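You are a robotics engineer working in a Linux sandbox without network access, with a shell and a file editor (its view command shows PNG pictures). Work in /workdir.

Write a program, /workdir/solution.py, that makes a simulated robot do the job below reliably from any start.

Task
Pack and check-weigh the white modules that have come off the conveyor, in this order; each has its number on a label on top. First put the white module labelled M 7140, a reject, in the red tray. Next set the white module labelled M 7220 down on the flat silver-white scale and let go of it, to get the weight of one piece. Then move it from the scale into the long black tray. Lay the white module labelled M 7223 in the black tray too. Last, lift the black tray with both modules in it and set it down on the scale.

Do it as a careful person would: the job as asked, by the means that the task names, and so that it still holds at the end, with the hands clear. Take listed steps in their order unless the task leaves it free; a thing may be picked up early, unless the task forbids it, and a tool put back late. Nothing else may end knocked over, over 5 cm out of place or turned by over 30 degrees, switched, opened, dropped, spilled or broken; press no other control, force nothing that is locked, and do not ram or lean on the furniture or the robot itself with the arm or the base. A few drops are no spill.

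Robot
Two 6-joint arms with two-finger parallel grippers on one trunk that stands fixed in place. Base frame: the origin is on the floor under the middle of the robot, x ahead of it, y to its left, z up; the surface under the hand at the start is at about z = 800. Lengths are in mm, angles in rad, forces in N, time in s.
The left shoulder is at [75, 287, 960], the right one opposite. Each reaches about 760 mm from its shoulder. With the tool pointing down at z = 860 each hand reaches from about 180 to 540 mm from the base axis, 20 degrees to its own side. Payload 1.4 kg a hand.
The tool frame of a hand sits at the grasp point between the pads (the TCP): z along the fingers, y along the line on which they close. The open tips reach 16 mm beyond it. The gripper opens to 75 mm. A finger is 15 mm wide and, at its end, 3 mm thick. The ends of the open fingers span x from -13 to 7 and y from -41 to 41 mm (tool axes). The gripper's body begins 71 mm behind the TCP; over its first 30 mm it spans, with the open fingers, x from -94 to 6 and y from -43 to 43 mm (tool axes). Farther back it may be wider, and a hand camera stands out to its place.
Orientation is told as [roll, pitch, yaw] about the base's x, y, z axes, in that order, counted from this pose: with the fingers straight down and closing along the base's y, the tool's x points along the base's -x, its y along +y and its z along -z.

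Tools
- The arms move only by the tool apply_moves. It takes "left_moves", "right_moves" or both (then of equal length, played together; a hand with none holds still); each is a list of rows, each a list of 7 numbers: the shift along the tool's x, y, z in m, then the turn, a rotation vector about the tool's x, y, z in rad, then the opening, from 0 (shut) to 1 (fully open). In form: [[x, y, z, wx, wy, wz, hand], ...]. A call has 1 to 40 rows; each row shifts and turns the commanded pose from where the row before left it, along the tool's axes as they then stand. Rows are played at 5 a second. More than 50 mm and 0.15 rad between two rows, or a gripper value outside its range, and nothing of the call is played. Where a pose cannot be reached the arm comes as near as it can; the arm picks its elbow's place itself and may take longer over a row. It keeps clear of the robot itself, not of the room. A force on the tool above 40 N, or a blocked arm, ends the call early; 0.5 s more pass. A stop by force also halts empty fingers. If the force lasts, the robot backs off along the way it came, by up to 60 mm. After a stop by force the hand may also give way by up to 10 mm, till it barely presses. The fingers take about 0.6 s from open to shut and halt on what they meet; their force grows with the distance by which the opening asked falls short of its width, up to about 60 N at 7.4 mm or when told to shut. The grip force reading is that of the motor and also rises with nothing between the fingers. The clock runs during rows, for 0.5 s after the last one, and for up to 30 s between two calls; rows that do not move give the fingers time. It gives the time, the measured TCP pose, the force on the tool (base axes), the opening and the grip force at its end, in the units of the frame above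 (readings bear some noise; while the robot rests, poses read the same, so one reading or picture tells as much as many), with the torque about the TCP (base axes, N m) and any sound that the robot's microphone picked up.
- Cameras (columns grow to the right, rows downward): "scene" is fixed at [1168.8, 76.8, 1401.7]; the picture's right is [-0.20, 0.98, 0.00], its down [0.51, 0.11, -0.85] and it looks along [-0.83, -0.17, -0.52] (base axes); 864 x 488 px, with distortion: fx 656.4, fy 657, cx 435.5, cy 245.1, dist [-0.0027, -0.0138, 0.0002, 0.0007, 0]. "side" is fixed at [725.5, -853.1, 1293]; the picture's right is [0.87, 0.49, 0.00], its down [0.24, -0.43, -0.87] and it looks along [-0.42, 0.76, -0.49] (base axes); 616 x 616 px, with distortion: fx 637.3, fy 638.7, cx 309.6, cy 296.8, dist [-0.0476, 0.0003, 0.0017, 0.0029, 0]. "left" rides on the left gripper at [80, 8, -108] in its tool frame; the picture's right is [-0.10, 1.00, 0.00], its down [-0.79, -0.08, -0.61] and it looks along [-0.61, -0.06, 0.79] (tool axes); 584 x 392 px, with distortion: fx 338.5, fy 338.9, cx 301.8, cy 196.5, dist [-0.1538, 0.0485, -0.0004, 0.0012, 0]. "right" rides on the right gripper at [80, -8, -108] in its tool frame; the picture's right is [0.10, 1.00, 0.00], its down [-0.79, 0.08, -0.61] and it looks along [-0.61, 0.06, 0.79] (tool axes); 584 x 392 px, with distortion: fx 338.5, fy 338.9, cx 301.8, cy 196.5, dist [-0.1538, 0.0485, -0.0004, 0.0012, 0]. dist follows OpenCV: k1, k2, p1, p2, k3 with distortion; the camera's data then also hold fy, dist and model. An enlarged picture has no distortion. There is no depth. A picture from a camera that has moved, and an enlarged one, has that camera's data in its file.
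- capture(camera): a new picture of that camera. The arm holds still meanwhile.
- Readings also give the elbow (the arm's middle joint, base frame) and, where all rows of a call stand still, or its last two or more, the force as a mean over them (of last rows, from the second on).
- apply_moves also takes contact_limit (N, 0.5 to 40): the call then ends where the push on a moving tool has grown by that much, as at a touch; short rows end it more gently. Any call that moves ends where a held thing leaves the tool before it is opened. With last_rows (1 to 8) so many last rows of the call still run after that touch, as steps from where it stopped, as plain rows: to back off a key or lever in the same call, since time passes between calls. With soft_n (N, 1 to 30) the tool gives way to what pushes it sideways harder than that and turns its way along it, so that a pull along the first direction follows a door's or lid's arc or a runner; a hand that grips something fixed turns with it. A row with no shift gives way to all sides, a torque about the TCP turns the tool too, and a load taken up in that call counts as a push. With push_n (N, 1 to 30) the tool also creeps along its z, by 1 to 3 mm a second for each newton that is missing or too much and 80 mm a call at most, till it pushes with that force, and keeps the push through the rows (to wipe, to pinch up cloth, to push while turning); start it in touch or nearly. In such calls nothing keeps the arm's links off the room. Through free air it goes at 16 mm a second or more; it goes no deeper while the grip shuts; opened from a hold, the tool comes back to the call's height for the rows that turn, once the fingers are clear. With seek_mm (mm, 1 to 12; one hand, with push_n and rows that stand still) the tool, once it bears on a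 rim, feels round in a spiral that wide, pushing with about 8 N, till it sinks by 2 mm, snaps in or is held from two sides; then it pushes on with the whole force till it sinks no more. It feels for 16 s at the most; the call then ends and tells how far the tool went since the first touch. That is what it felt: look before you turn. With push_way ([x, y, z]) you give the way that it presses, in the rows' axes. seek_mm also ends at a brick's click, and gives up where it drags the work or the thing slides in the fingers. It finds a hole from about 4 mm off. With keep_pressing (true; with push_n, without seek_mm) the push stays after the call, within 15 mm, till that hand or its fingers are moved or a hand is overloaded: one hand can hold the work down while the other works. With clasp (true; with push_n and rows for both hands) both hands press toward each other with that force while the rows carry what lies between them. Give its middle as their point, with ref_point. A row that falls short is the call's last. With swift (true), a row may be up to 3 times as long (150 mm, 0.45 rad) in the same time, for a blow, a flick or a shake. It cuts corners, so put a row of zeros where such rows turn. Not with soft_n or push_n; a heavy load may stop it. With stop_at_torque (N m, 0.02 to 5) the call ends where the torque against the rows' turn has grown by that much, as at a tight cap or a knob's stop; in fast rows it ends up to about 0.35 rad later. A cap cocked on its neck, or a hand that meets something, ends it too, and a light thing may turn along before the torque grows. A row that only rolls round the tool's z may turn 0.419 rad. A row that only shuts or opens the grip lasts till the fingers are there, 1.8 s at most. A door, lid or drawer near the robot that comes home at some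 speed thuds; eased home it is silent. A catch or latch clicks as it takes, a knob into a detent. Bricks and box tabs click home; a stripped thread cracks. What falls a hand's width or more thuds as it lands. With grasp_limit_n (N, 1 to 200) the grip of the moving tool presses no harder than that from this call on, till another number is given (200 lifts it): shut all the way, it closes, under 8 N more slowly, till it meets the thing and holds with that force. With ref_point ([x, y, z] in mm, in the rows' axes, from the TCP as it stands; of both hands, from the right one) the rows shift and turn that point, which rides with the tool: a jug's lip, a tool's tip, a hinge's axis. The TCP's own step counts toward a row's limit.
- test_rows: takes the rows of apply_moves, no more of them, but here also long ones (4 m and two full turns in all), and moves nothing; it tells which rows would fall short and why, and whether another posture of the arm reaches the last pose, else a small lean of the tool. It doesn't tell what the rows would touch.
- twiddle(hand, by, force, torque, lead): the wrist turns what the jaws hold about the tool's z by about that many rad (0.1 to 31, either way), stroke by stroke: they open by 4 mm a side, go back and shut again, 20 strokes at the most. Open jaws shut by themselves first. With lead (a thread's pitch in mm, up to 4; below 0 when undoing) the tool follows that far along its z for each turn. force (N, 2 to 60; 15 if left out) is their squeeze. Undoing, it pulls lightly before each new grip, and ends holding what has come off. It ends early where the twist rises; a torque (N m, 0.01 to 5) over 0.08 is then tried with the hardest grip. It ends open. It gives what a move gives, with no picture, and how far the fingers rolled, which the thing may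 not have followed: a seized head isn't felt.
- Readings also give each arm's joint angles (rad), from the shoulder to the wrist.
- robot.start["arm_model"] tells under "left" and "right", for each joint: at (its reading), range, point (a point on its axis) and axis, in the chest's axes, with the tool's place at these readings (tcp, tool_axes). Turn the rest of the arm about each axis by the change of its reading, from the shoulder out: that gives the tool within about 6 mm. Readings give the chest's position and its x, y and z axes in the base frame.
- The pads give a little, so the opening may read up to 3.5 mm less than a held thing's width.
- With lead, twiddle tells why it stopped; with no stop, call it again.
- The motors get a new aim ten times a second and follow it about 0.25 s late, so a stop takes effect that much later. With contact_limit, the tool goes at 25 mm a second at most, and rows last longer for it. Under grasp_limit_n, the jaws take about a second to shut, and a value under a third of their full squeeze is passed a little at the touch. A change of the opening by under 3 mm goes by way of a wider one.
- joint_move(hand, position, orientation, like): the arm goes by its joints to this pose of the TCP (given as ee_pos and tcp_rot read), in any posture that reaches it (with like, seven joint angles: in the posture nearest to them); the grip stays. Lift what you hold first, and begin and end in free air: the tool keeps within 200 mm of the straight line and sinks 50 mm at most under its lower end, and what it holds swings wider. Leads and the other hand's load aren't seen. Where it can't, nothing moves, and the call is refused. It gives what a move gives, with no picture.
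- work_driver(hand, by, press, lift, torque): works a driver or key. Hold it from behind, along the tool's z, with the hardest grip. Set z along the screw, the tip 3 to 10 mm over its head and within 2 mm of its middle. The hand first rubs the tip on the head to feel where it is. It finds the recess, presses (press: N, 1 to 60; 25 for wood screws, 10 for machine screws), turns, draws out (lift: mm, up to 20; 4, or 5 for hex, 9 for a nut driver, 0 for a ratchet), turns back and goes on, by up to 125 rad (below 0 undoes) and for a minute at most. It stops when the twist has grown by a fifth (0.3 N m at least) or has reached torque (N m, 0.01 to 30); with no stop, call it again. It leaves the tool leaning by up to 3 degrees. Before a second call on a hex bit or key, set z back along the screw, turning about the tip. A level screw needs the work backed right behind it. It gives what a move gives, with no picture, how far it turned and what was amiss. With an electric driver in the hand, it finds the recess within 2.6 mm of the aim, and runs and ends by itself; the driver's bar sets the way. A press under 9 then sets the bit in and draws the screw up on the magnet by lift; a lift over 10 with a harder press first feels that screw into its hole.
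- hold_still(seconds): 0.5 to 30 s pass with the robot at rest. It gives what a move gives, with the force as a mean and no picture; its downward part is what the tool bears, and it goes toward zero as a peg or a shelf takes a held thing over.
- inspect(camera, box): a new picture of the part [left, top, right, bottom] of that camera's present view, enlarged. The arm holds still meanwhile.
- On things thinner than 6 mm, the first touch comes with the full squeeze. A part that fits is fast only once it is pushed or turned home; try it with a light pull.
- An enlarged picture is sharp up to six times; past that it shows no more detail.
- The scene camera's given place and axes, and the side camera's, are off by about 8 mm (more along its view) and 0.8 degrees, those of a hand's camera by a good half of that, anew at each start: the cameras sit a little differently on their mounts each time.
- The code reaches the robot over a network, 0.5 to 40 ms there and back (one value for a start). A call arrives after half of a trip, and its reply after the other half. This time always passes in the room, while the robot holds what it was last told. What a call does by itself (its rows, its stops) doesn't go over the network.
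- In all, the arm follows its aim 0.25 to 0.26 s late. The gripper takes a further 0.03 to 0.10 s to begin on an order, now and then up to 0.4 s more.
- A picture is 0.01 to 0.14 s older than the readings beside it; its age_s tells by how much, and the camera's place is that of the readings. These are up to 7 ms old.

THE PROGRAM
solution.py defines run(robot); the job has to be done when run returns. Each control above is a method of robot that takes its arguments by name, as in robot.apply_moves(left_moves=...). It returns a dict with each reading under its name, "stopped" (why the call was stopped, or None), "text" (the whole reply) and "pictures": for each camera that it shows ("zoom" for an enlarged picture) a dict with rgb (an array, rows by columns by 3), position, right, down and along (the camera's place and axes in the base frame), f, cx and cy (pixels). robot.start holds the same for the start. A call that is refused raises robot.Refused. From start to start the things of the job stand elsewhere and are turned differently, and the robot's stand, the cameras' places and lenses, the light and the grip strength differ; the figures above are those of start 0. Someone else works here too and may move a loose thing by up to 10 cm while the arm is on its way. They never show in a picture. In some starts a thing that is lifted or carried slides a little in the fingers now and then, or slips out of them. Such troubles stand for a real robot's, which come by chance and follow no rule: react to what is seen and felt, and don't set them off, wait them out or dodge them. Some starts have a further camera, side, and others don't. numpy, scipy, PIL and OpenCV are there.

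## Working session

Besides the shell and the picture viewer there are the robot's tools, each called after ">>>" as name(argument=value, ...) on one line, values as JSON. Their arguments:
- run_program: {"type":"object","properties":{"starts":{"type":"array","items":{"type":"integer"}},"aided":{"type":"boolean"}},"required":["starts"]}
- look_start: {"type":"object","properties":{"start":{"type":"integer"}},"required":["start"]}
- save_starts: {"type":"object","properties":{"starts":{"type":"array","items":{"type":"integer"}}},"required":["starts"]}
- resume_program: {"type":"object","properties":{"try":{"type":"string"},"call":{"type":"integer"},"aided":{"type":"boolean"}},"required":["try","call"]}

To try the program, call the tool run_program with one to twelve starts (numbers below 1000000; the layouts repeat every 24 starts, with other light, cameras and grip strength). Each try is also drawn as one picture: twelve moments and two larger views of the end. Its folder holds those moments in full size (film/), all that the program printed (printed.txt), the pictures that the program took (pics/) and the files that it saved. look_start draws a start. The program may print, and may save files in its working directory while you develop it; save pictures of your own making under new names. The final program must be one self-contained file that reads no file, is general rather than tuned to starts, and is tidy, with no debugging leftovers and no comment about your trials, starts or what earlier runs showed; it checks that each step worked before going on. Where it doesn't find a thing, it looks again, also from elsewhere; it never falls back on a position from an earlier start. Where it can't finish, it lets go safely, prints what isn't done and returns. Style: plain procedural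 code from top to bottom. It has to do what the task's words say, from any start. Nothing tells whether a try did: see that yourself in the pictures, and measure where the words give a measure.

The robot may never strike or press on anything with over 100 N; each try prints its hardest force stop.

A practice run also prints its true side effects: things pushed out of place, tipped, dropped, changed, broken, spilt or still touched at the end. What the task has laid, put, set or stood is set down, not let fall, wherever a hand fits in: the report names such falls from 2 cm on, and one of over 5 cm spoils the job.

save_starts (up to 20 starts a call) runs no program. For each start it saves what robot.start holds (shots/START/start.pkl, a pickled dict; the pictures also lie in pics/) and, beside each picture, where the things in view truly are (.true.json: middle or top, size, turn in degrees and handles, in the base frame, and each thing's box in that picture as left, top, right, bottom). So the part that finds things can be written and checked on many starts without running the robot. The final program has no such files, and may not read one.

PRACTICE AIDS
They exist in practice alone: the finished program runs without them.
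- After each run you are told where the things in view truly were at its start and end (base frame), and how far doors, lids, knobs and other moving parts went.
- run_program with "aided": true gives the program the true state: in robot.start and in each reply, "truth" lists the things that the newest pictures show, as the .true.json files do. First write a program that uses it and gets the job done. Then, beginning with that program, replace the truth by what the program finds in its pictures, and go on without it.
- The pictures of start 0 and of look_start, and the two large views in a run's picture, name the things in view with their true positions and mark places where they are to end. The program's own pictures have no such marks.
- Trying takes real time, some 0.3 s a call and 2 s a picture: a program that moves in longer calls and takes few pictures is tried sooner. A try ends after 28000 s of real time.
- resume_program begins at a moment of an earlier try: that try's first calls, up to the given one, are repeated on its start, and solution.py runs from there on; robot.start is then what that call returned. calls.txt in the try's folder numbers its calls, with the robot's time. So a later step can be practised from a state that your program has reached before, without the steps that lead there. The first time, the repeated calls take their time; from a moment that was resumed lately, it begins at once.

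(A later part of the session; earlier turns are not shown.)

```bash
cd /workdir && cat src/p2_vision.py
```

```text
# ---------------------------------------------------------------- pictures

def make_view(picture):
    """A picture without distortion, with its camera and a mask of the usable pixels."""
    rgb = picture["rgb"]
    height, width = rgb.shape[:2]
    K = np.array([[picture["f"], 0, picture["cx"]],
                  [0, picture.get("fy", picture["f"]), picture["cy"]], [0, 0, 1]])
    usable = np.ones((height, width), np.float32)
    if "dist" in picture:
        pad = int(0.06 * width)
        wider = K + [[0, 0, pad], [0, 0, pad], [0, 0, 0]]
        mx, my = cv2.initUndistortRectifyMap(K, np.array(picture["dist"], float), None, wider,
                                             (width + 2 * pad, height + 2 * pad), cv2.CV_32FC1)
        rgb = cv2.remap(rgb, mx, my, cv2.INTER_CUBIC, borderMode=cv2.BORDER_REPLICATE)
        usable = ((mx > 2) & (mx < width - 3) & (my > 2) & (my < height - 3)).astype(np.float32)
        K = wider
    return dict(rgb=rgb.astype(np.float32), usable=usable, K=K, p=np.array(picture["position"], float),
                R=nearest_rotation([picture["right"], picture["down"], picture["along"]]))


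def project(view, points):
    seen = (np.asarray(points, float) - view["p"]) @ view["R"].T @ view["K"].T
    return seen[..., :2] / np.maximum(seen[..., 2:], 1)


def pixels_per_mm(view, point):
    return view["K"][0, 0] / max((point - view["p"]) @ view["R"][2], 60)


def pixel_size(view, R, t):
    """The mm that one pixel covers along the x and the y of a face."""
    return 1 / np.linalg.norm(project(view, t + R.T[:2]) - project(view, t), axis=1).clip(0.1)


def hide(view, points, margin=5):
    """Mark what lies behind a convex body as not usable."""
    depth = (np.asarray(points) - view["p"]) @ view["R"][2]
    if depth.max() < 20:
        return
    points = points + np.outer(np.maximum(20 - depth, 0), view["R"][2])
    outline = cv2.convexHull(project(view, points).astype(np.int32))
    cv2.fillConvexPoly(view["usable"], outline, 0)
    cv2.polylines(view["usable"], [outline], True, 0, 2 * margin)


def flatten(view, image, R, centre, half, step):
    """The image as seen squarely on a plane: columns along its x, rows along its y."""
    n = np.round(np.array(half) / step).astype(int)
    corner = centre - step * (R[:, :2] @ n) - view["p"]
    H = view["K"] @ view["R"] @ np.c_[R[:, :2] * step, corner]
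    return cv2.warpPerspective(image, H, (2 * int(n[0]) + 1, 2 * int(n[1]) + 1),
                               flags=cv2.INTER_LINEAR | cv2.WARP_INVERSE_MAP)


def sample(image, at):
    at = np.clip(at, -9999, 9999).astype(np.float32)
    return cv2.remap(image, at[..., 0], at[..., 1], cv2.INTER_LINEAR)


def contrast(view, kind):
    """Two channels in which the edges of this kind of thing show; the first one gives their sign."""
    r, g, b = cv2.split(cv2.GaussianBlur(view["rgb"], (0, 0), 0.6) + 20)
    if kind == "red":
        return cv2.merge([np.log((g + b) / (2 * r) + 0.5), 0 * r])
    if kind == "black":
        light = np.where(r > 1.6 * g, 275, np.maximum(r, g))
        return cv2.merge([np.log(np.minimum(light, np.percentile(light[view["usable"] > 0], 85)) + 50), 0 * r])
    if kind == "fingers":
        return cv2.merge([np.log(np.maximum(r, g)), 0 * r])
    return cv2.merge([np.log(r + g + b), 2 * np.log(g / r)])


# ---------------------------------------------------------------- fitting a shape to a picture

def edge_points(view, shape, R, t, fine):
    """Points on the edges in view, their pixels, their normals in the picture and their signs."""
    eye = R.T @ (view["p"] - t)
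    sharp = fine and norm(np.subtract(*project(view, np.array([[28, 0, 30], [32, 0, 30]]) @ R.T + t))) > 4
    lines = [(a, b, sign) for a, b, face, sign in shape["lines"] + (shape["fine"] if sharp else [])
             if np.dot(eye - a, face) > 0.2 * norm(eye - a)]
    hull = shape["hull"]
    if len(hull):
        order = cv2.convexHull(project(view, hull @ R.T + t).astype(np.float32), clockwise=True,
                               returnPoints=False).ravel()
        lines += [(a, b, shape["sign"]) for a, b in zip(hull[order], hull[np.roll(order, -1)])
                  if fine or not shape["fine"] or max(a[2], b[2]) > 5]
    a, b, sign = (np.array(column, float) for column in zip(*lines))
    sight = (a + b) / 2 - eye
    across = np.linalg.norm(np.cross(b - a, sight), axis=1) / np.linalg.norm(sight, axis=1)
    length = np.minimum(np.linalg.norm(b - a, axis=1), 1.5 * across)  # an edge seen end on counts for less
    count = np.round(length / shape["gap"]).astype(int)
    line = np.repeat(np.arange(len(a)), count)
    share = (np.arange(len(line)) - np.repeat(np.cumsum(count) - count, count) + 0.5) / count[line]
    points = a[line] + (b - a)[line] * share[:, None]
    pixels = project(view, points @ R.T + t)
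    way = project(view, (points + 0.01 * (b - a)[line]) @ R.T + t) - pixels
    way /= np.linalg.norm(way, axis=1)[:, None] + 1e-9
    return points, pixels, np.c_[-way[:, 1], way[:, 0]], sign[line]


def find_edges(view, image, pixels, normals, signs, reach, scale, rim):
    """Offsets and strengths of the edges met along each normal, and which points are in view.

    An edge with a stronger one up to rim mm beyond it is the inner side of a rim and does not count.
    """
    blur, rim = max(0.7, reach / 12), int(rim * scale)
    reach += rim
    steps = np.arange(-reach - 2, reach + 3)
    at = pixels[:, None] + steps[None, :, None] * normals[:, None]
    aside = normals[:, None, ::-1] * [1, -1] * max(1, 0.6 * scale)
    profile = sum(sample(image, at + k * aside) for k in (-1, 0, 1)) / 3
    profile = cv2.GaussianBlur(profile, (2 * int(2 * blur) + 1, 1), blur - 0.3)
    usable = sample(view["usable"], at) > 0.99
    slope = (profile[:, 2:] - profile[:, :-2]) * blur / 1.4
    slope = np.where(signs[:, None] == 0, np.linalg.norm(slope, axis=2), slope[..., 0] * signs[:, None])
    if rim:
        slope = cv2.morphologyEx(np.maximum(slope, 0), cv2.MORPH_TOPHAT, np.ones((1, 2 * int(4 + 2 * blur) - 1)))
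    before, here, after = slope[:, :-2], slope[:, 1:-1], slope[:, 2:]
    peak = (here >= before) & (here > after) & (here > 0.004) & usable[:, 4:] & usable[:, :-4]
    beyond = cv2.dilate(here * peak, np.uint8([[0] + [1] * rim]), anchor=(0, 0)) if rim else 0
    peak &= beyond < 0.5 * here
    offset = steps[2:-2] + 0.5 * (before - after) / np.minimum(before - 2 * here + after, -1e-6)
    seen = usable[:, reach] & usable[:, reach + 4]
    return offset, np.where(peak & seen[:, None], here, 0), seen


def fit(view, image, shape, R, t, prior, widths):
    """Draw a pose onto the edges of the picture, looking ever less far (mm) for them.

    prior is (R, t, spread along and about its axes). The result's "score" is the
    share of the visible edge that was met, "seen" the share of the edge that is visible.
    """
    prior_R, prior_t, spread = prior
    axes = np.kron(np.eye(2), prior_R)
    stiffness = axes / np.array(spread, float) ** 2 @ axes.T
    for width in widths:
        scale = pixels_per_mm(view, t)
        reach = int(max(3, width * scale + 0.5))
        points, pixels, normals, signs = edge_points(view, shape, R, t, width <= 2)
        offset, slope, seen = find_edges(view, image, pixels, normals, signs, reach, scale, shape["rim"])
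        if seen.sum() < 12:
            return dict(R=R, t=t, score=0.0, seen=0.0, play=np.linalg.inv(stiffness))
        strength = slope / (slope + shape["firm"] * max(1, width / 4))  # far off, only bold edges draw
        moved, rows = np.zeros(len(points)), np.arange(len(points))
        for share in (0.7, 0.5, 0.4, 0.3, 0.25, 0.2):
            miss = offset - moved[:, None]
            closeness = 1 / (1 + (miss / max(0.8, share * reach)) ** 2)
            best = (strength * closeness).argmax(1)
            weight = (strength * closeness ** 2)[rows, best] / max(3, 0.7 * reach) ** 2
            levers = points @ R.T
            local = (levers + t - view["p"]) @ view["R"].T
            depth = np.maximum(local[:, 2:], 1)
            pull = np.c_[normals, -(normals * local[:, :2] / depth).sum(1)] * view["K"][0, 0] / depth @ view["R"]
            J = np.c_[pull, np.cross(levers, pull)]
            drift = np.r_[t - prior_t, rotvec(R @ prior_R.T)]
            play = np.linalg.inv(J.T @ (J * weight[:, None]) + stiffness)
            step = play @ (J.T @ (weight * miss[rows, best]) - stiffness @ drift)
            t, R = t + step[:3], rot(step[3:]) @ R
            moved = ((project(view, points @ R.T + t) - pixels) * normals).sum(1)
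    met = (strength * np.exp(-0.5 * ((offset - moved[:, None]) / max(1.2, 0.7 * scale)) ** 2)).max(1)
    return dict(R=R, t=t, score=float(met[seen].mean()), seen=float(seen.mean()), play=play)


# ---------------------------------------------------------------- searching for a shape

def peaks(scores, yaws, centre, step, count, apart):
    """The best places in a stack of score maps (one for each yaw) as (score, place, yaw)."""
    best, which = scores.max(0), scores.argmax(0)
    middle = (np.array(best.shape[::-1]) - 1) / 2
    found = []
    for _ in range(count):
        _, score, _, (column, row) = cv2.minMaxLoc(best)
        shift = step * (np.array([column, row]) - middle)
        found.append((score, centre + np.r_[shift, 0], yaws[which[row, column]]))
        cv2.circle(best, (column, row), int(apart / step), -9, -1)
    return found


def search_outline(view, kind, centre, half, yaws, count):
    """Places on a level surface where the outline of a tray or of the scale may be."""
    shape, step = SHAPES[kind], 3.0
    a, b = shape["half"]
    n, pad = np.round(np.array(half) / step).astype(int), int(np.hypot(a, b) / step) + 2
    image = cv2.GaussianBlur(contrast(view, kind), (0, 0), max(0.5, pixels_per_mm(view, centre)))
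    ys, xs = np.mgrid[-n[1] - pad:n[1] + pad + 1, -n[0] - pad:n[0] + pad + 1] * step
    layers = []
    for z in (shape["height"] - 2, 2 if shape["sign"] else 12):
        plane = (np.eye(3), centre + z * UP, (n + pad) * step, step)
        level = cv2.GaussianBlur(flatten(view, image, *plane), (0, 0), 1.0)
        usable = cv2.erode(flatten(view, view["usable"], *plane), np.ones((5, 5))) > 0.99
        gx, gy = cv2.Sobel(level, cv2.CV_32F, 1, 0) / 8, cv2.Sobel(level, cv2.CV_32F, 0, 1) / 8
        if shape["sign"]:
            gx, gy = gx[..., :1], gy[..., :1]
        layers.append((gx, gy, np.sqrt((gx ** 2 + gy ** 2).sum(2)) + 1e-6, usable))
    away = np.dstack([xs + centre[0] - view["p"][0], ys + centre[1] - view["p"][1]])
    marks = [(x, y, side) for side, (nx, ny) in enumerate([(1, 0), (0, 1), (-1, 0), (0, -1)])
             for s in np.arange(12 - (b if nx else a), (b if nx else a) - 8, 9)
             for x, y in [(nx * a + abs(ny) * s, ny * b + abs(nx) * s)]]
    if kind == "scale":
        marks += [(-86 + 9.5 * cos(k * pi / 2), -55 + 9.5 * sin(k * pi / 2), k) for k in range(4)] * 3
        marks += [(x, y, 0) for x in (-98, -74) for y in range(-24, 25, 12)]
    scores = np.zeros((len(yaws), 2 * n[1] + 1, 2 * n[0] + 1), np.float32)
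    for score, yaw in zip(scores, yaws):
        evidence = []
        for side in range(4):
            nx, ny = cos(yaw + side * pi / 2), sin(yaw + side * pi / 2)
            maps = []
            for gx, gy, size, usable in layers:
                along = gx * nx + gy * ny
                along = np.maximum(along[..., 0], 0) if shape["sign"] else np.linalg.norm(along, axis=2)
                maps.append(np.where(usable, (along / size) ** 6 * size / (size + 2.5 * shape["firm"]), 0.2))
            evidence.append(np.where(away @ [nx, ny] > 0, *maps))
        for x, y, side in marks:
            column, row = np.round(turn(yaw)[:2, :2] @ [x, y] / step).astype(int) + pad
            score += evidence[side][row:row + score.shape[0], column:column + score.shape[1]] / len(marks)
    return peaks(scores, yaws, centre, step, count, 30)


def print_pattern(yaw, step, border):
    """Brightness of a module's lid, and of the darker ground within border of it, with its mask."""
    n = int((60 + border) / step)
    ys, xs = np.mgrid[-3 * n - 1:3 * n + 2, -3 * n - 1:3 * n + 2] * step / 3
    x, y = cos(yaw) * xs + sin(yaw) * ys, cos(yaw) * ys - sin(yaw) * xs
    outside = np.maximum(np.abs(x) - 49, np.abs(y) - 30)
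    light = np.where(outside > 0, 0.7, 1.0)
    for x0, x1, y0, y1, darkness in PRINT:
        light[(x > x0) & (x < x1) & (y > y0) & (y < y1)] = 1 - darkness * (0.5 if border > 0 else 1)
    light = cv2.GaussianBlur(np.where(outside < border, light, 0.7 if border > 0 else 1), (0, 0), 2.5)
    return light[1::3, 1::3].astype(np.float32), (outside[1::3, 1::3] < border).astype(np.float32)


def search_lid(view, centre, half, yaws, count, level=np.eye(3), border=-4):
    """Places where a module may stand on a plane through centre, told by its print."""
    step = 2.5 if border > 0 else 2.0
    pad = int((60 + border) / step)
    plane = (level, centre + 30 * level[:, 2], (np.round(np.array(half) / step) + pad) * step, step)
    grey = cv2.GaussianBlur(view["rgb"].mean(2), (0, 0), max(0.3, 0.8 * pixels_per_mm(view, centre)))
    usable = (flatten(view, view["usable"], *plane) > 0.99).astype(np.float32)
    light = flatten(view, grey, *plane) / 255 * usable
    scores = []
    for yaw in yaws:
        pattern, mask = print_pattern(yaw, step, border)
        pattern = (pattern - np.average(pattern, weights=mask)) * mask
        area, total, squares, ink, overlap = (
            cv2.matchTemplate(image, kernel, cv2.TM_CCORR) for image, kernel in
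            [(usable, mask), (light, mask), (light ** 2, mask), (usable, pattern), (light, pattern)])
        mean = total / np.maximum(area, 1)
        variance = np.maximum(squares - total * mean, 0) + mask.sum() * 0.02 ** 2
        scores.append((overlap - ink * mean) / np.sqrt(variance) / norm(pattern))
    return [(score, centre + level @ (place - centre), yaw)
            for score, place, yaw in peaks(np.array(scores), yaws, centre, step, count, 40)]


def dark_cover(view, R, t):
    """How well the black tray, if it stood there, would account for the dark part of the picture."""
    light, usable = np.log(view["rgb"][::2, ::2, :2].max(2) + 70), view["usable"][::2, ::2] > 0
    outline = cv2.convexHull((project(view, body("black", (t, R))) / 2).clip(-9999, 9999).astype(np.int32))
    outside = cv2.fillConvexPoly(np.ones(light.shape, np.uint8), outline, 0)
    apart = 2 * cv2.distanceTransform(outside, cv2.DIST_L2, 3) / pixels_per_mm(view, t)
    inner, around = usable & (apart == 0), usable & (apart > 0) & (apart < 70)
    if min(inner.sum(), around.sum()) < 50:
        return 0.0
    tray, ground = np.percentile(light[inner], 40), np.percentile(light[around], 70)
    dark, white = light < tray + 0.4 * (ground - tray), light > ground
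    cover = np.sum(dark & inner) / (np.sum(inner & ~white | around & dark) + 0.3 * np.sum(inner & white))
    return float(1.3 * cover * np.clip((ground - tray) / 0.3, 0, 1))


def likeness(view, kind, R, t):
    """How well the face of a fitted shape looks as that of its kind does, from 0 to about 1."""
    if kind == "black":
        return dark_cover(view, R, t)
    a, b = SHAPES[kind]["half"]
    step = 2.0
    plane = (R, t + SHAPES[kind]["height"] * R[:, 2], (a + 24, b + 24), step)
    smooth = cv2.GaussianBlur(view["rgb"], (0, 0), max(0.3, 0.8 * pixels_per_mm(view, t)))
    face = flatten(view, smooth, *plane) + 1
    usable = flatten(view, view["usable"], *plane) > 0.99
    grey = face.mean(2)
    y, x = (np.indices(grey.shape).T - (np.array(grey.shape) - 1) / 2).T * step
    outside = np.maximum(np.abs(x) - a, np.abs(y) - b)
    inner, around = usable & (outside < -6), usable & (outside > 8)
    if inner.sum() < 100 or around.sum() < 50:
        return 0.0
    if kind == "red":
        return min(1.0, 2 * np.mean(face[inner][:, 0] > 1.4 * face[inner][:, 1]))
    if kind == "module":
        ink = np.zeros_like(grey)
        for x0, x1, y0, y1, darkness in PRINT:
            ink[(x > x0) & (x < x1) & (y > y0) & (y < y1)] = darkness
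        pixel = pixel_size(view, R, t + 30 * R[:, 2])
        blur_x, blur_y = np.hypot(0.8, 0.5 * pixel)
        ink, light = (cv2.GaussianBlur(image, (0, 0), blur_x + more, sigmaY=blur_y + more)
                      for image, more in ((ink, 0.3), (grey, 0)))
        white = np.percentile(light[inner], 70) / np.percentile(grey[around], 50)
        ink, light = ink[inner], (light / np.where(inner, light, 1).max(0))[inner]
        match = -np.mean((ink - ink.mean()) * (light - light.mean())) / (ink.std() + 1e-6) / (light.std() + 0.005)
        glare = np.clip(pixel.max() / pixel.min() - 1.7, 0, 0.9)  # at a grazing look the print fades
        return float(np.clip(match / 0.7, glare, 1) * np.clip((white - 0.4) / 0.3, 0, 1))
    # The scale is told by its greenish display and its dark button.
    marks = []
    for apart, shade, enough in [
            (np.maximum(np.abs(x + 86) - 12, np.abs(y) - 30), np.log(face[..., 1] / grey), 0.015),
            (np.hypot(x + 86, y + 55) - 10, -np.log(grey), 0.5)]:
        mark, pan = usable & (apart < -1), usable & (apart > 2) & (apart < 9)
        in_view = mark.sum() > 0.5 * np.sum(apart < -1) and pan.sum() > 30
        marks.append((np.percentile(shade[mark], 70) - np.percentile(shade[pan], 70)) / enough if in_view else 0.7)
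    return float(0.25 + 0.75 * np.clip(marks, 0, 1).mean())


def read_number(view, R, t):
    """The four digits on a module's label, or None where they are not clear."""
    plane = (R * [1, -1, -1], t + R @ [-12.95, -11.3, 30.3], (12.4, 6), 5.2 / 26)
    pixel = pixel_size(view, *plane[:2])
    if pixel.max() > 1.6 or flatten(view, view["usable"], *plane)[12:-12, 8:-8].min() < 0.99:
        return None
    ink = -flatten(view, view["rgb"].mean(2), *plane)
    blur_x, blur_y = 4 + 10 * pixel
    matches = []
    for strokes in DIGITS:
        points = np.array([[4.6 + 1.85 * int(x), 33.5 - 3 * int(y)] for x, y in strokes.split()])
        drawn = cv2.polylines(np.zeros((164, 104), np.float32), [np.int32(4 * points + 2)], False, 1, 23)
        drawn = cv2.GaussianBlur(drawn, (0, 0), blur_x, sigmaY=blur_y)[2::4, 2::4]
        match = cv2.matchTemplate(ink, drawn, cv2.TM_CCOEFF_NORMED)
        matches.append([cv2.dilate(match, np.ones((3, 3)))[:, 26 * k:26 * k + 21] for k in range(4)])
    matches = np.array(matches).reshape(10, 4, -1)
    best = matches[:, :, matches.max(0).sum(0).argmax()]
    ranked = np.sort(best, axis=0)
    if ranked[-1].min() < 0.72 or (ranked[-1] - ranked[-2]).min() < 0.04:
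        return None
    return "".join(map(str, best.argmax(0)))


def rate(view, image, kind, R, t, prior, widths):
    """Fit a shape and give the result a "rating" from 0 to 1."""
    found = fit(view, image, SHAPES[kind], R, t, prior, widths)
    found["rating"] = found["score"] * found["seen"] ** 0.3
    if found["rating"] > 0.1:
        found["rating"] *= likeness(view, kind, found["R"], found["t"])
    return found


def settle(view, kind, starts, spread, count=2):
    """Fits from these poses, best first. The best few are shaken where they have play, to get them off wrong edges."""
    image = contrast(view, kind)
    widths = (7, 4, 2, 1) if kind == "module" else (16, 9, 5, 2.5)
    wide = [(28,) + widths] if kind == "black" and spread[0] > 8 else []
    fits = [(rate(view, image, kind, R, t, (R, t, spread), reach), (R, t, spread))
            for R, t in starts for reach in [widths] + wide]
    fits.sort(key=lambda pair: -pair[0]["rating"])
    results = []
    for best, prior in fits:
        if count and all(norm(best["t"] - other["t"]) > 5 for other in results):
            count -= 1
            axes = np.kron(np.eye(2), prior[0])
            sizes = np.minimum(2 * np.array(spread), [1.4 * widths[1]] * 3 + [0.05] * 3)
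            for k in (4, 3, 2, 0, 1, 4, 2):
                way = axes.T @ best["play"] @ axes[:, k]
                way = axes @ way / max(abs(way[k]) / sizes[k], np.abs(way / sizes).max() / 2)
                tries = [rate(view, image, kind, rot(step[3:]) @ best["R"], best["t"] + step[:3], prior, widths[1:])
                         for step in (way, -way)]
                best = max([best] + tries, key=lambda found: found["rating"])
        results.append(best)
    return sorted(results, key=lambda found: -found["rating"])
```

```bash
cd /workdir && cat src/p3_arm.py
```

```text
# ---------------------------------------------------------------- what the arms can reach

def arm_model(start, hand):
    model = start["arm_model"][hand]
    moving = [k for k, (low, high) in enumerate(model["range"]) if high > low]
    chest, axes = np.array(start["chest position"]), np.array(start["chest axes"]).T
    at, limits, points, ways = (np.array(model[key], float)[moving] for key in ("at", "range", "point", "axis"))
    limits += [0.1, -0.1]
    limits[ELBOW, 0] = 0.35  # never quite straight
    ways = ways @ axes.T / np.linalg.norm(ways, axis=1)[:, None]
    return dict(at=at, limits=limits, points=chest + points @ axes.T, ways=ways,
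                tool=(chest + axes @ model["tcp"], axes @ nearest_rotation(model["tool_axes"]).T))


def joint_angles(arm, tool):
    """Joint angles within the limits that give this pose, or None."""
    p, R = tool
    bearing = atan2(*(p - arm["points"][0])[1::-1])
    roll = wrap(yaw_of(R @ DOWN) - bearing)
    q = np.array([bearing * arm["ways"][0, 2], 0.9, 1.7, 0.8, pi / 2, roll * np.sign(arm["ways"][5, 2])])
    for _ in range(16):
        q = np.clip(q, *arm["limits"].T)
        frame, points, ways = (np.zeros(3), np.eye(3)), [], []
        for point, way, angle in zip(arm["points"], arm["ways"], q - arm["at"]):
            points.append(frame[0] + frame[1] @ point)
            ways.append(frame[1] @ way)
            S = rot(way * angle)
            frame = combine(frame, (point - S @ point, S))
        place, axes = combine(frame, arm["tool"])
        miss = np.r_[p - place, 200 * rotvec(R @ axes.T)]
        if norm(miss) < 1:
            return q
        J = np.c_[np.cross(ways, place - np.array(points)), 200 * np.array(ways)]
        step = np.linalg.solve(J @ J.T + 100 * np.eye(6), J @ miss)
        q = q + step * min(1, 0.5 / np.abs(step).max())
    return None


def can_reach(job, hand, *tools, bend=BARE):
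    """Whether a hand reaches these poses with this bend of the elbow, and with more where the wrist is bent far."""
    for p, R in tools:
        q = joint_angles(job.arms[hand], (p, job.level[hand].T @ R))
        if q is None or q[ELBOW] < bend + 3 * max(0, q[WRIST] - 1.22):
            return False
    return True


def eased(job, hand, tool):
    """A pose in free air, leaned outward as far as the arm needs to reach it easily."""
    p, R = tool
    across = np.cross(p - job.arms[hand]["points"][0], UP)
    leaned = [(p, rot(lean * across / norm(across)) @ R) for lean in np.arange(0, 0.45, 0.06)]
    return next((choice for choice in leaned if can_reach(job, hand, choice, bend=EASY)), tool)


# ---------------------------------------------------------------- moving the arms

def pose(job, hand):
    """The pose of a hand, its axes set right by the level thing that its camera saw last."""
    return np.array(job.reading[hand + "_ee_pos"]), job.level[hand] @ tool_rot(*job.reading[hand + "_tcp_rot"])


def play(job, hand, rows):
    for first in range(0, len(rows), 40):
        moves = [[float(value) for value in row] + [job.opening[hand]] for row in rows[first:first + 40]]
        job.reading = job.robot.apply_moves(**{hand + "_moves": moves})
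        if job.reading["stopped"]:
            raise Setback(job.reading["stopped"])


def set_fingers(job, hand, opening):
    job.opening[hand] = opening
    play(job, hand, [np.zeros(6)] * 4)
    return job.reading[hand + "_grip_width"]


def go(job, hand, *goals, pace=30):
    """Move through these poses, gently, by at most pace mm a row. The wrist never turns past the rear."""
    p, R = pose(job, hand)
    rows = []
    for goal in goals:
        start, shift = p, goal[0] - p
        yaw, last_yaw = yaw_of(R @ DOWN), yaw_of(goal[1] @ DOWN)
        lean = turn(-yaw) @ R
        change = rotvec(lean.T @ turn(-last_yaw) @ goal[1])
        count = int(pi / 2 * max(norm(shift), 300 * (abs(last_yaw - yaw) + norm(change))) / pace) + 1
        for share in (1 - np.cos(np.arange(1, count + 1) * pi / count)) / 2:
            q, S = start + share * shift, turn(yaw + share * (last_yaw - yaw)) @ lean @ rot(share * change)
            rows.append(np.r_[R.T @ job.level[hand] @ (q - p) / 1000, rotvec(R.T @ S)])
            p, R = q, S
    play(job, hand, rows)


def arrive(job, hand, goal, within=4, pace=30):
    """Go to a pose in free air and make up for what the soft joints leave undone."""
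    for _ in range(4):
        p, R = pose(job, hand)
        if max(norm(goal[0] - p), 130 * norm(rotvec(R.T @ goal[1]))) < within:
            break
        go(job, hand, goal, pace=pace)


def travel(job, hand, goal):
    """Take the empty hand to a pose, above everything on the table."""
    p, R = here = pose(job, hand)
    goal, way = eased(job, hand, goal), []
    if norm(goal[0] - p) > 60 or norm(rotvec(R.T @ goal[1])) > 0.3:
        way = [eased(job, hand, backed(tool, (TABLE + 125 - tool[0][2]) / -tool[1][2, 2]))
               for tool in (here, goal) if tool[0][2] < TABLE + 115]
    go(job, hand, *way, goal)
    arrive(job, hand, goal, within=8)


def park(job, hand):
    rest = np.array([260, 380 if hand == "left" else -380, TABLE + 220]), DOWN
    if norm(pose(job, hand)[0] - rest[0]) > 30:
        travel(job, hand, rest)


def take_turn(job, hand):
    """One arm works at a time; the other one waits at its side."""
    if job.hand != hand:
        park(job, job.hand)
        job.hand = hand


def touch_down(job, hand, goal):
    """Lower the hand till something bears it, and tell how far above the goal that was."""
    go(job, hand, raised(goal, 6), pace=8)
    short = 0
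    while short < 6 and pose(job, hand)[0][2] > goal[0][2] - 60:
        before = pose(job, hand)
        go(job, hand, raised(before, -4), pace=4)
        short = max(0, short + 3.2 - (before[0][2] - pose(job, hand)[0][2]))
    height = pose(job, hand)[0][2] - goal[0][2]
    go(job, hand, raised(pose(job, hand), short), pace=8)
    return height
```

```bash
cd /workdir && cat src/p4_look.py src/p5_plan.py
```

```text
# ---------------------------------------------------------------- the cameras

def camera_mount(start, hand):
    """The axes and place of a hand's camera in the tool frame, set right by the fingers it shows."""
    view = make_view(start["pictures"][hand])
    R = tool_rot(*start[hand + "_tcp_rot"])
    view["R"], view["p"] = view["R"] @ R, R.T @ (view["p"] - start[hand + "_ee_pos"])
    outlines = [finger_outline(side, start[hand + "_grip_width"]) for side in (1, -1)]
    shape = dict(hull=[], fine=[], gap=2, firm=0.03, rim=0,
                 lines=[(a, b, (1, 0, 0), 1) for points in outlines for a, b in zip(points, points[1:])])
    image, prior = contrast(view, "fingers"), (np.eye(3), np.zeros(3), [8, 8, 8, 1e-4, 1e-4, 1e-4])
    fits = [fit(view, image, shape, np.eye(3), np.array([x, y, z], float), prior, (5, 2, 1, 1))
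            for x in (-8, 0, 8) for y in (-3, 3) for z in (-10, 0, 10)]
    best = max(fits, key=lambda found: found["score"])
    return view["R"], view["p"] - (best["t"] if best["score"] > 0.4 else 0)


def take_view(job, camera, box=None):
    """A new view. A hand's camera is given time to come to rest, and the gripper is masked."""
    if camera in HANDS and not box:
        job.reading = job.robot.hold_still(seconds=1.2)
    reply = job.robot.inspect(camera=camera, box=box) if box else job.robot.capture(camera=camera)
    view = make_view(reply["pictures"]["zoom" if box else camera])
    if camera in HANDS:
        p, R = pose(job, camera)
        axes, place = job.mounts[camera]
        if box:
            axes = view["R"] @ tool_rot(*job.reading[camera + "_tcp_rot"])
        view["R"], view["p"] = axes @ R.T, p + R @ place
        opening = job.reading[camera + "_grip_width"]
        parts = [[(x, y, z) for x in (-90, 5) for y in (-46, 46) for z in (-54, -75)]]
        for side in (1, -1):
            root = [(x, side * (opening / 2 + y), -58) for x in (-50, 0) for y in (0, 16)]
            parts.append(np.r_[finger_outline(side, opening), root])
        for part in parts:
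            hide(view, np.array(part) @ R.T + p, 4)
    return view


def search(view, kind, centre, half, yaws, heights, count):
    """Poses from which a fit is worth starting, on level planes at these heights above centre."""
    places = [hit for height in heights for hit in (
        search_lid(view, centre + height * UP, half, yaws, count) if kind == "module"
        else search_outline(view, kind, centre + height * UP, half, yaws, count))]
    return [(turn(yaw), place) for _, place, yaw in places]


def with_twins(kind, starts):
    return [(R @ turn(twin), t) for R, t in starts for twin in SHAPES[kind]["twins"]]


def all_yaws(kind):
    return np.arange(0, SHAPES[kind]["period"], radians({"module": 10, "black": 4}.get(kind, 6)))


# ---------------------------------------------------------------- finding things from afar

def remember(job, name, frame):
    """Keep the pose of a thing; what is packed in the black tray goes along with it."""
    if name == "black" and name in job.things:
        if abs(yaw_of(job.things[name][1].T @ frame[1])) > pi / 2:
            frame = frame[0], frame[1] @ turn(pi)
        for label, local in job.packed.items():
            job.things[label] = combine(frame, local)
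    job.things[name] = frame
    return frame


def close_up(job, camera, view, kind, t):
    """An enlarged view of the thing that seems to be at t, or None if that is out of sight."""
    pad = int(0.06 * view["rgb"].shape[1] / 1.12)
    size = np.array(view["rgb"].shape[1::-1]) - 2 * pad
    middle = project(view, t + 15 * UP) - pad
    half = (np.hypot(*SHAPES[kind]["half"]) + 35) * pixels_per_mm(view, t) * np.array([1, 0.85])
    low, high = np.maximum(middle - half, 0), np.minimum(middle + half, size)
    if (high - low < half).any():
        return None
    return take_view(job, camera, [int(value) for value in np.r_[low, high]])


def spot(job, camera, names):
    """Look over the whole table with one camera; notes and gives those of the things that it shows."""
    view, spotted = take_view(job, camera), set()
    centre, half = np.array([490, 0, TABLE]), (BELT - 490, 620)
    spread = [20, 20, 10, 0.05, 0.05, 0.3] if camera in HANDS else [20, 20, 8, 0.015, 0.015, 0.3]
    for kind in sorted({kind_of(name) for name in names}):
        if kind == "module":
            hits = search_lid(view, centre, half, all_yaws(kind), 14, border=7)
        else:
            hits = search_outline(view, kind, centre, half, all_yaws(kind), 6)
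        starts = with_twins(kind, [(turn(yaw), place) for _, place, yaw in hits])
        tried, best = [], 0.4 if kind in ("module", "scale") else 0.3
        for rough in settle(view, kind, starts, spread, 0):
            if len(tried) == (6 if kind == "module" else 3) or rough["rating"] < 0.4 * best - 0.1:
                break
            if any(norm(rough["t"] - t) < 50 for t in tried) or (kind != "module" and rough["rating"] < best - 0.2):
                continue
            tried.append(rough["t"])
            close = close_up(job, camera, view, kind, rough["t"])
            if close is None:
                continue
            starts = [(rough["R"], rough["t"])] + search(close, kind, rough["t"], (24, 24), all_yaws(kind), [0], 2)
            found = settle(close, kind, with_twins(kind, starts), spread)[0]
            name = read_number(close, found["R"], found["t"]) if kind == "module" else kind
            ray = found["t"] - close["p"]
            place = close["p"] + ray * (TABLE - close["p"][2]) / ray[2]
            if name in names and (kind == "module" or found["rating"] > best):
                remember(job, name, (place, turn(yaw_of(found["R"]))))
                spotted.add(name)
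                best = best if kind == "module" else found["rating"]
            if all(name in spotted for name in names if kind_of(name) == "module") and kind == "module":
                break
    return spotted


def find(job, names, attempt=0):
    """Find things wherever they are: with the fixed cameras, and with the hands' from several places."""
    outlooks = [(camera, None) for camera in ("scene", "side") if camera in job.robot.start["pictures"]]
    outlooks += [("left" if y > 0 else "right", np.array([x, y, TABLE + 220]))
                 for x, y in ((340, 150), (340, -150), (340, 380), (340, -380), (450, 60), (450, -300))]
    missing = set(names)
    for camera, place in outlooks[attempt:] + outlooks[:attempt]:
        if place is None:
            park(job, job.hand)
        else:
            take_turn(job, camera)
            travel(job, camera, (place, DOWN))
        missing -= spot(job, camera, missing)
        if not missing:
            return
    raise Setback("cannot find " + ", ".join(sorted(map(title, missing))))


# ---------------------------------------------------------------- measuring things from close by

def note(job, hand, name, found, levels=True):
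    """Keep a fitted pose. A thing that stands level shows how the hand truly leans."""
    p = pose(job, hand)[0]
    level = np.eye(3)
    if levels and tilt_of(found["R"]) < radians(12 if name in FLOORS else 8):
        level = turn(yaw_of(found["R"])) @ found["R"].T
    job.level[hand] = level @ job.level[hand]
    return remember(job, name, (p + level @ (found["t"] - p), level @ found["R"]))


def sight_module(job, view, label):
    """The fit of a module, or None. If it has left its last place, it is known only by its label."""
    t, R = job.things[label]
    spread = [25, 25, 15, 0.1, 0.1, 0.3]
    for stage in range(3):
        if stage == 0:
            starts = [(R, t)] + search(view, "module", t, (30, 30), yaw_of(R) + np.radians([-8, 0, 8]), (-8, 8), 1)
        elif stage == 1:
            starts = search(view, "module", t, (140, 140), all_yaws("module"), (-20, -10, 0, 10, 20), 3)
        else:
            slants = [rot([0.26 * cos(w), 0.26 * sin(w), 0]) for w in np.arange(6) * pi / 3]
            starts = [(slant @ turn(yaw), place) for slant in slants for height in (0, 15) for _, place, yaw
                      in search_lid(view, t + height * UP, (120, 120), all_yaws("module"), 2, slant)]
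        for found in settle(view, "module", starts, spread, 3):
            if found["rating"] < 0.35:
                break
            number = read_number(view, found["R"], found["t"])
            if number == label:
                return found
            in_place = norm(found["t"] - t) < 45 and abs(yaw_of(R.T @ found["R"])) < 0.35
            if in_place and found["rating"] > 0.42 and number not in LABELS:
                return found
    return None


def sight_place(job, view, kind, spread, reach, afresh=False):
    """The fit of a tray or the scale within reach mm of where it was, or None."""
    t, R = job.things[kind]
    if afresh:
        t = np.r_[t[:2], np.clip(t[2], TABLE, TABLE + 20)]
    view = dict(view, usable=view["usable"].copy())
    for name in LABELS + (("black",) if kind == "scale" else ()):
        if not job.load or job.load.name not in (name, "black"):
            hide(view, body(name, job.things[name]))
    starts = [(R, t)]
    if reach:
        yaws = all_yaws(kind) if afresh and kind == "scale" else yaw_of(R) + np.radians(np.arange(-32, 33, 4))
        heights = [z for z in (-24, -12, 0, 12, 24) if abs(z) < 2 * spread[2]]
        starts += search(view, kind, t, (reach, reach), yaws, heights, 5)
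    best, best_credit = None, 0
    for found in settle(view, kind, with_twins(kind, starts) if afresh else starts, spread):
        height = view["p"][2] - (view["p"] - found["t"]) @ found["R"][:, 2] - TABLE
        shift = R.T @ (found["t"] - t)
        moved = (np.abs(shift) > 2 * np.array(spread[:3]) + 12).any()
        least = 0.45 if moved else 0.35 if afresh else 0.24  # what seems to have moved must be seen clearly
        credit = found["rating"] * (1 - 0.005 * np.clip(norm(shift) - (40 if afresh else 0), 0, 40))
        if found["rating"] > least and credit > best_credit and -25 < height < 50 and found["t"][0] < BELT:
            best, best_credit = found, credit
    return best


def vantage(job, hand, tool, name):
    """Draw a pose back so far that the near edge of the thing comes into the hand's picture."""
    p, R = tool
    eye, ray = p + R @ job.mounts[hand][1], R @ [-sin(0.26), 0, cos(0.26)]
    ahead = np.cross(R[:, 1], UP) / norm(R[:2, 1])
    top_of_picture = eye + ray * (job.things[name][0][2] - eye[2]) / ray[2]
    return p + ahead * min(0, ((body(name, job.things[name]) - top_of_picture) @ ahead).min()), R


def lose(job, name):
    """Look for a thing that is not where it was, each time from elsewhere, and begin anew."""
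    job.searches[name] = job.searches.get(name, -1) + 1
    find(job, [name], job.searches[name])
    raise Setback(f"{title(name)} was not where it had been")


def outlooks(job, name, first, tool):
    """Hands and poses from which they see a tray or the scale; the first hand leads, turned like tool if it can be."""
    t, R = job.things[name]
    choices = []
    for hand in sorted(HANDS, key=lambda hand: (hand != first, norm(t - job.arms[hand]["points"][0]))):
        bearing = atan2(*(t - job.arms[hand]["points"][0])[1::-1])
        facing = bearing + wrap(yaw_of(R) + pi / 2 - bearing, pi if name == "black" else pi / 2)
        leans = [(t, tool_rot(0, -radians(lean), facing)) for lean in range(0, 50, 8)]
        for tools in [[tool], leans] if tool and hand == first else [leans]:
            places = [vantage(job, hand, (np.r_[p[:2], TABLE + 130], S), name) for p, S in tools]
            choices += [(hand, place) for place in places if can_reach(job, hand, place, bend=FAIR)][:1]
    return choices


def examine(job, name, first=None, tool=None):
    """Measure a tray or the scale with an empty hand, if need be from several places."""
    misses = 0
    for _ in range(5):
        before, choices = job.things[name], outlooks(job, name, first, tool)
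        if misses >= len(choices):
            break
        hand, place = choices[misses]
        take_turn(job, hand)
        travel(job, hand, place)
        found = sight_place(job, take_view(job, hand), name, [25, 25, 15, 0.08, 0.08, 0.2], 130, True)
        if found is None:
            misses += 1
            continue
        moved = note(job, hand, name, found)[0] - before[0]
        if norm(moved[:2]) < 30:
            return
        tool = tool and (tool[0] + moved, tool[1])
    lose(job, name)


def lies_on(module, place, name):
    """Whether a module lies flat within the floor of a tray or the pan of the scale."""
    _, middle, a, b = FLOORS[name]
    (x, y, _), R = relative(place, module)
    return abs(x - middle) < a - 22 and abs(y) < b - 22 and tilt_of(R) < radians(7)


# ---------------------------------------------------------------- choosing a hand and a grasp

def berths(job, label, name):
    """The poses, in its own frame, that a tray or the scale has for a module, each with a cost."""
    height, middle = FLOORS[name][:2]
    if name == "red":
        return [((np.array([0, 0, height]), turn(k * pi / 2)), 0) for k in range(4)]
    if name == "scale":
        return [((np.array([middle, 0, height]), turn(k * pi)), 0) for k in range(2)]
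    # The modules lie across the black tray, near its ends, with room for a finger between them.
    taken = [local[0][0] for other, local in job.packed.items() if other != label]
    if taken:
        slots = [(np.clip(taken[0] - np.copysign(apart, taken[0]), -95, 95), cost) for apart, cost in ((150, 0), (130, 25))]
    else:
        side = np.copysign(1, relative(job.things[name], job.things[label])[0][0])
        slots = [(75 * side, 0), (55 * side, 15), (-75 * side, 60)]
    return [((np.array([x, 0, height]), turn(k * pi / 2)), cost) for x, cost in slots for k in (1, -1)]


def plan_move(job, module, place, goals):
    """The hand, the grasp (in the module's frame) and the goal (in place) that strain least, or None."""
    options = []
    for hand, flip, (berth, cost) in product(HANDS, (0, pi), goals):
        shoulder, ends = job.arms[hand]["points"][0], (module, combine(place, berth))
        rolls = [abs(wrap(yaw_of(R) + flip - atan2(*(t - shoulder)[1::-1]))) for t, R in ends]
        cost += 8 * rolls[0] + 14 * rolls[1] + max(norm(t - shoulder) for t, _ in ends) / 20
        for lean, back, bend in product(range(-10, 46, 5), (0, 16, 30), (EASY, 0.75, FAIR, 0.5, BARE)):
            strain = max(lean, -2 * lean) + 0.1 * max(0, lean - 25) ** 2 + 0.02 * back ** 2
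            strain += 180 * min(EASY - bend, 0.6)
            grasp = turn(flip) @ [-back, 0, 22], tool_rot(0, -radians(lean), flip)
            if max(rolls) < 2.1:
                options.append((cost + strain, hand, grasp, berth, bend))
    for _, hand, grasp, berth, bend in sorted(options, key=lambda option: option[0]):
        put, take = combine(combine(place, berth), grasp), combine(module, grasp)
        if (can_reach(job, hand, put, take, raised(put, 50), raised(take, 50), bend=bend)
                and can_reach(job, hand, backed(take, 90), backed(put, 90))):
            return hand, grasp, berth
    return None


def is_free(job, name, frame, gap):
    """Whether a thing could stand there on the table, clear of its edge and of the other things."""
    def footprint(other, where, margin):
        size = 2.0 * (np.array(SHAPES[kind_of(other)]["half"]) + margin)
        return tuple(where[0][:2]), tuple(size), np.degrees(yaw_of(where[1]))

    others = [other for other in job.things if other != name and not (name == "black" and other in job.packed)]
    return body(name, frame)[:, 0].min() > job.front and not any(cv2.rotatedRectangleIntersection(
        footprint(name, frame, gap), footprint(other, job.things[other], 0))[0] for other in others)


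def plan_halfway(job, label, name):
    """A move to a free place in the row of modules from where the module can go on to its goal, or None."""
    place = job.things[name]
    stops = [(np.array([job.front + x, y, TABLE]), turn(atan2(place[0][1] - y, 300)))
             for x in (70, 110) for y in np.arange(*job.row, 30)]
    for stop in sorted(stops, key=lambda stop: norm(stop[0] - (place[0] + job.things[label][0]) / 2)):
        if is_free(job, label, stop, 20) and plan_move(job, stop, place, berths(job, label, name)):
            plan = plan_move(job, job.things[label], stop, [((np.zeros(3), turn(k * pi)), 0) for k in (0, 1)])
            if plan:
                return plan, stop
    raise Setback(f"no hand can take {title(label)} to {title(name)}")


def gap_in_tray(job):
    """The place along the black tray that is between the modules and near the middle of the load."""
    return float(np.clip(0.8 * np.mean([local[0][0] for local in job.packed.values()]), -40, 40))


def plan_carry(job, tray, most, bends=(EASY,)):
    """The hand, the pinch on the near rim (in the tray's frame) and the tray's goal (in the scale's), or None."""
    side = np.copysign(1, invert(tray)[0][1])
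    berth = np.array([FLOORS["scale"][1], 0, FLOORS["scale"][0]]), turn(side * pi / 2)
    for bend, lean, hand, flip in product(bends, [10, 0, *range(15, most + 1, 5)], HANDS, (0, pi)):
        # The fingers point a little into the tray, which makes up for its sag.
        pinch = (np.array([gap_in_tray(job), side * 64.5, 22]),
                 rot([-side * radians(7), 0, 0]) @ tool_rot(0, -radians(lean), flip))
        take, put = combine(tray, pinch), combine(combine(job.things["scale"], berth), pinch)
        if (can_reach(job, hand, take, put, (take[0] + TRAY_LIFT, take[1]), bend=bend)
                and can_reach(job, hand, raised(put, 35), backed(take, 90), backed(put, 70))):
            return hand, pinch, berth
    return None


def plan_pull(job):
    """The hand, its hook behind the near wall (in the tray's frame) and how far to draw the tray in, or None."""
    t, R = tray = job.things["black"]
    distance = 0
    while distance < 150 and is_free(job, "black", (t - [distance + 15, 0, 0], R), 6):
        distance += 15
        if plan_carry(job, (t - [distance - 20, 0, 0], R), 20):
            break
    inside = t + R @ [gap_in_tray(job), np.copysign(25, invert(tray)[0][1]), 26]
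    for bend, lean, hand in product((EASY, FAIR, BARE), range(10, 41, 5), HANDS):
        hook = inside, tool_rot(0, -radians(lean), wrap(yaw_of(R) + pi / 2, pi))
        if distance and can_reach(job, hand, raised(hook, 45), (inside - [distance + 25, 0, 0], hook[1]), bend=bend):
            return hand, relative(tray, hook), distance
    return None
```

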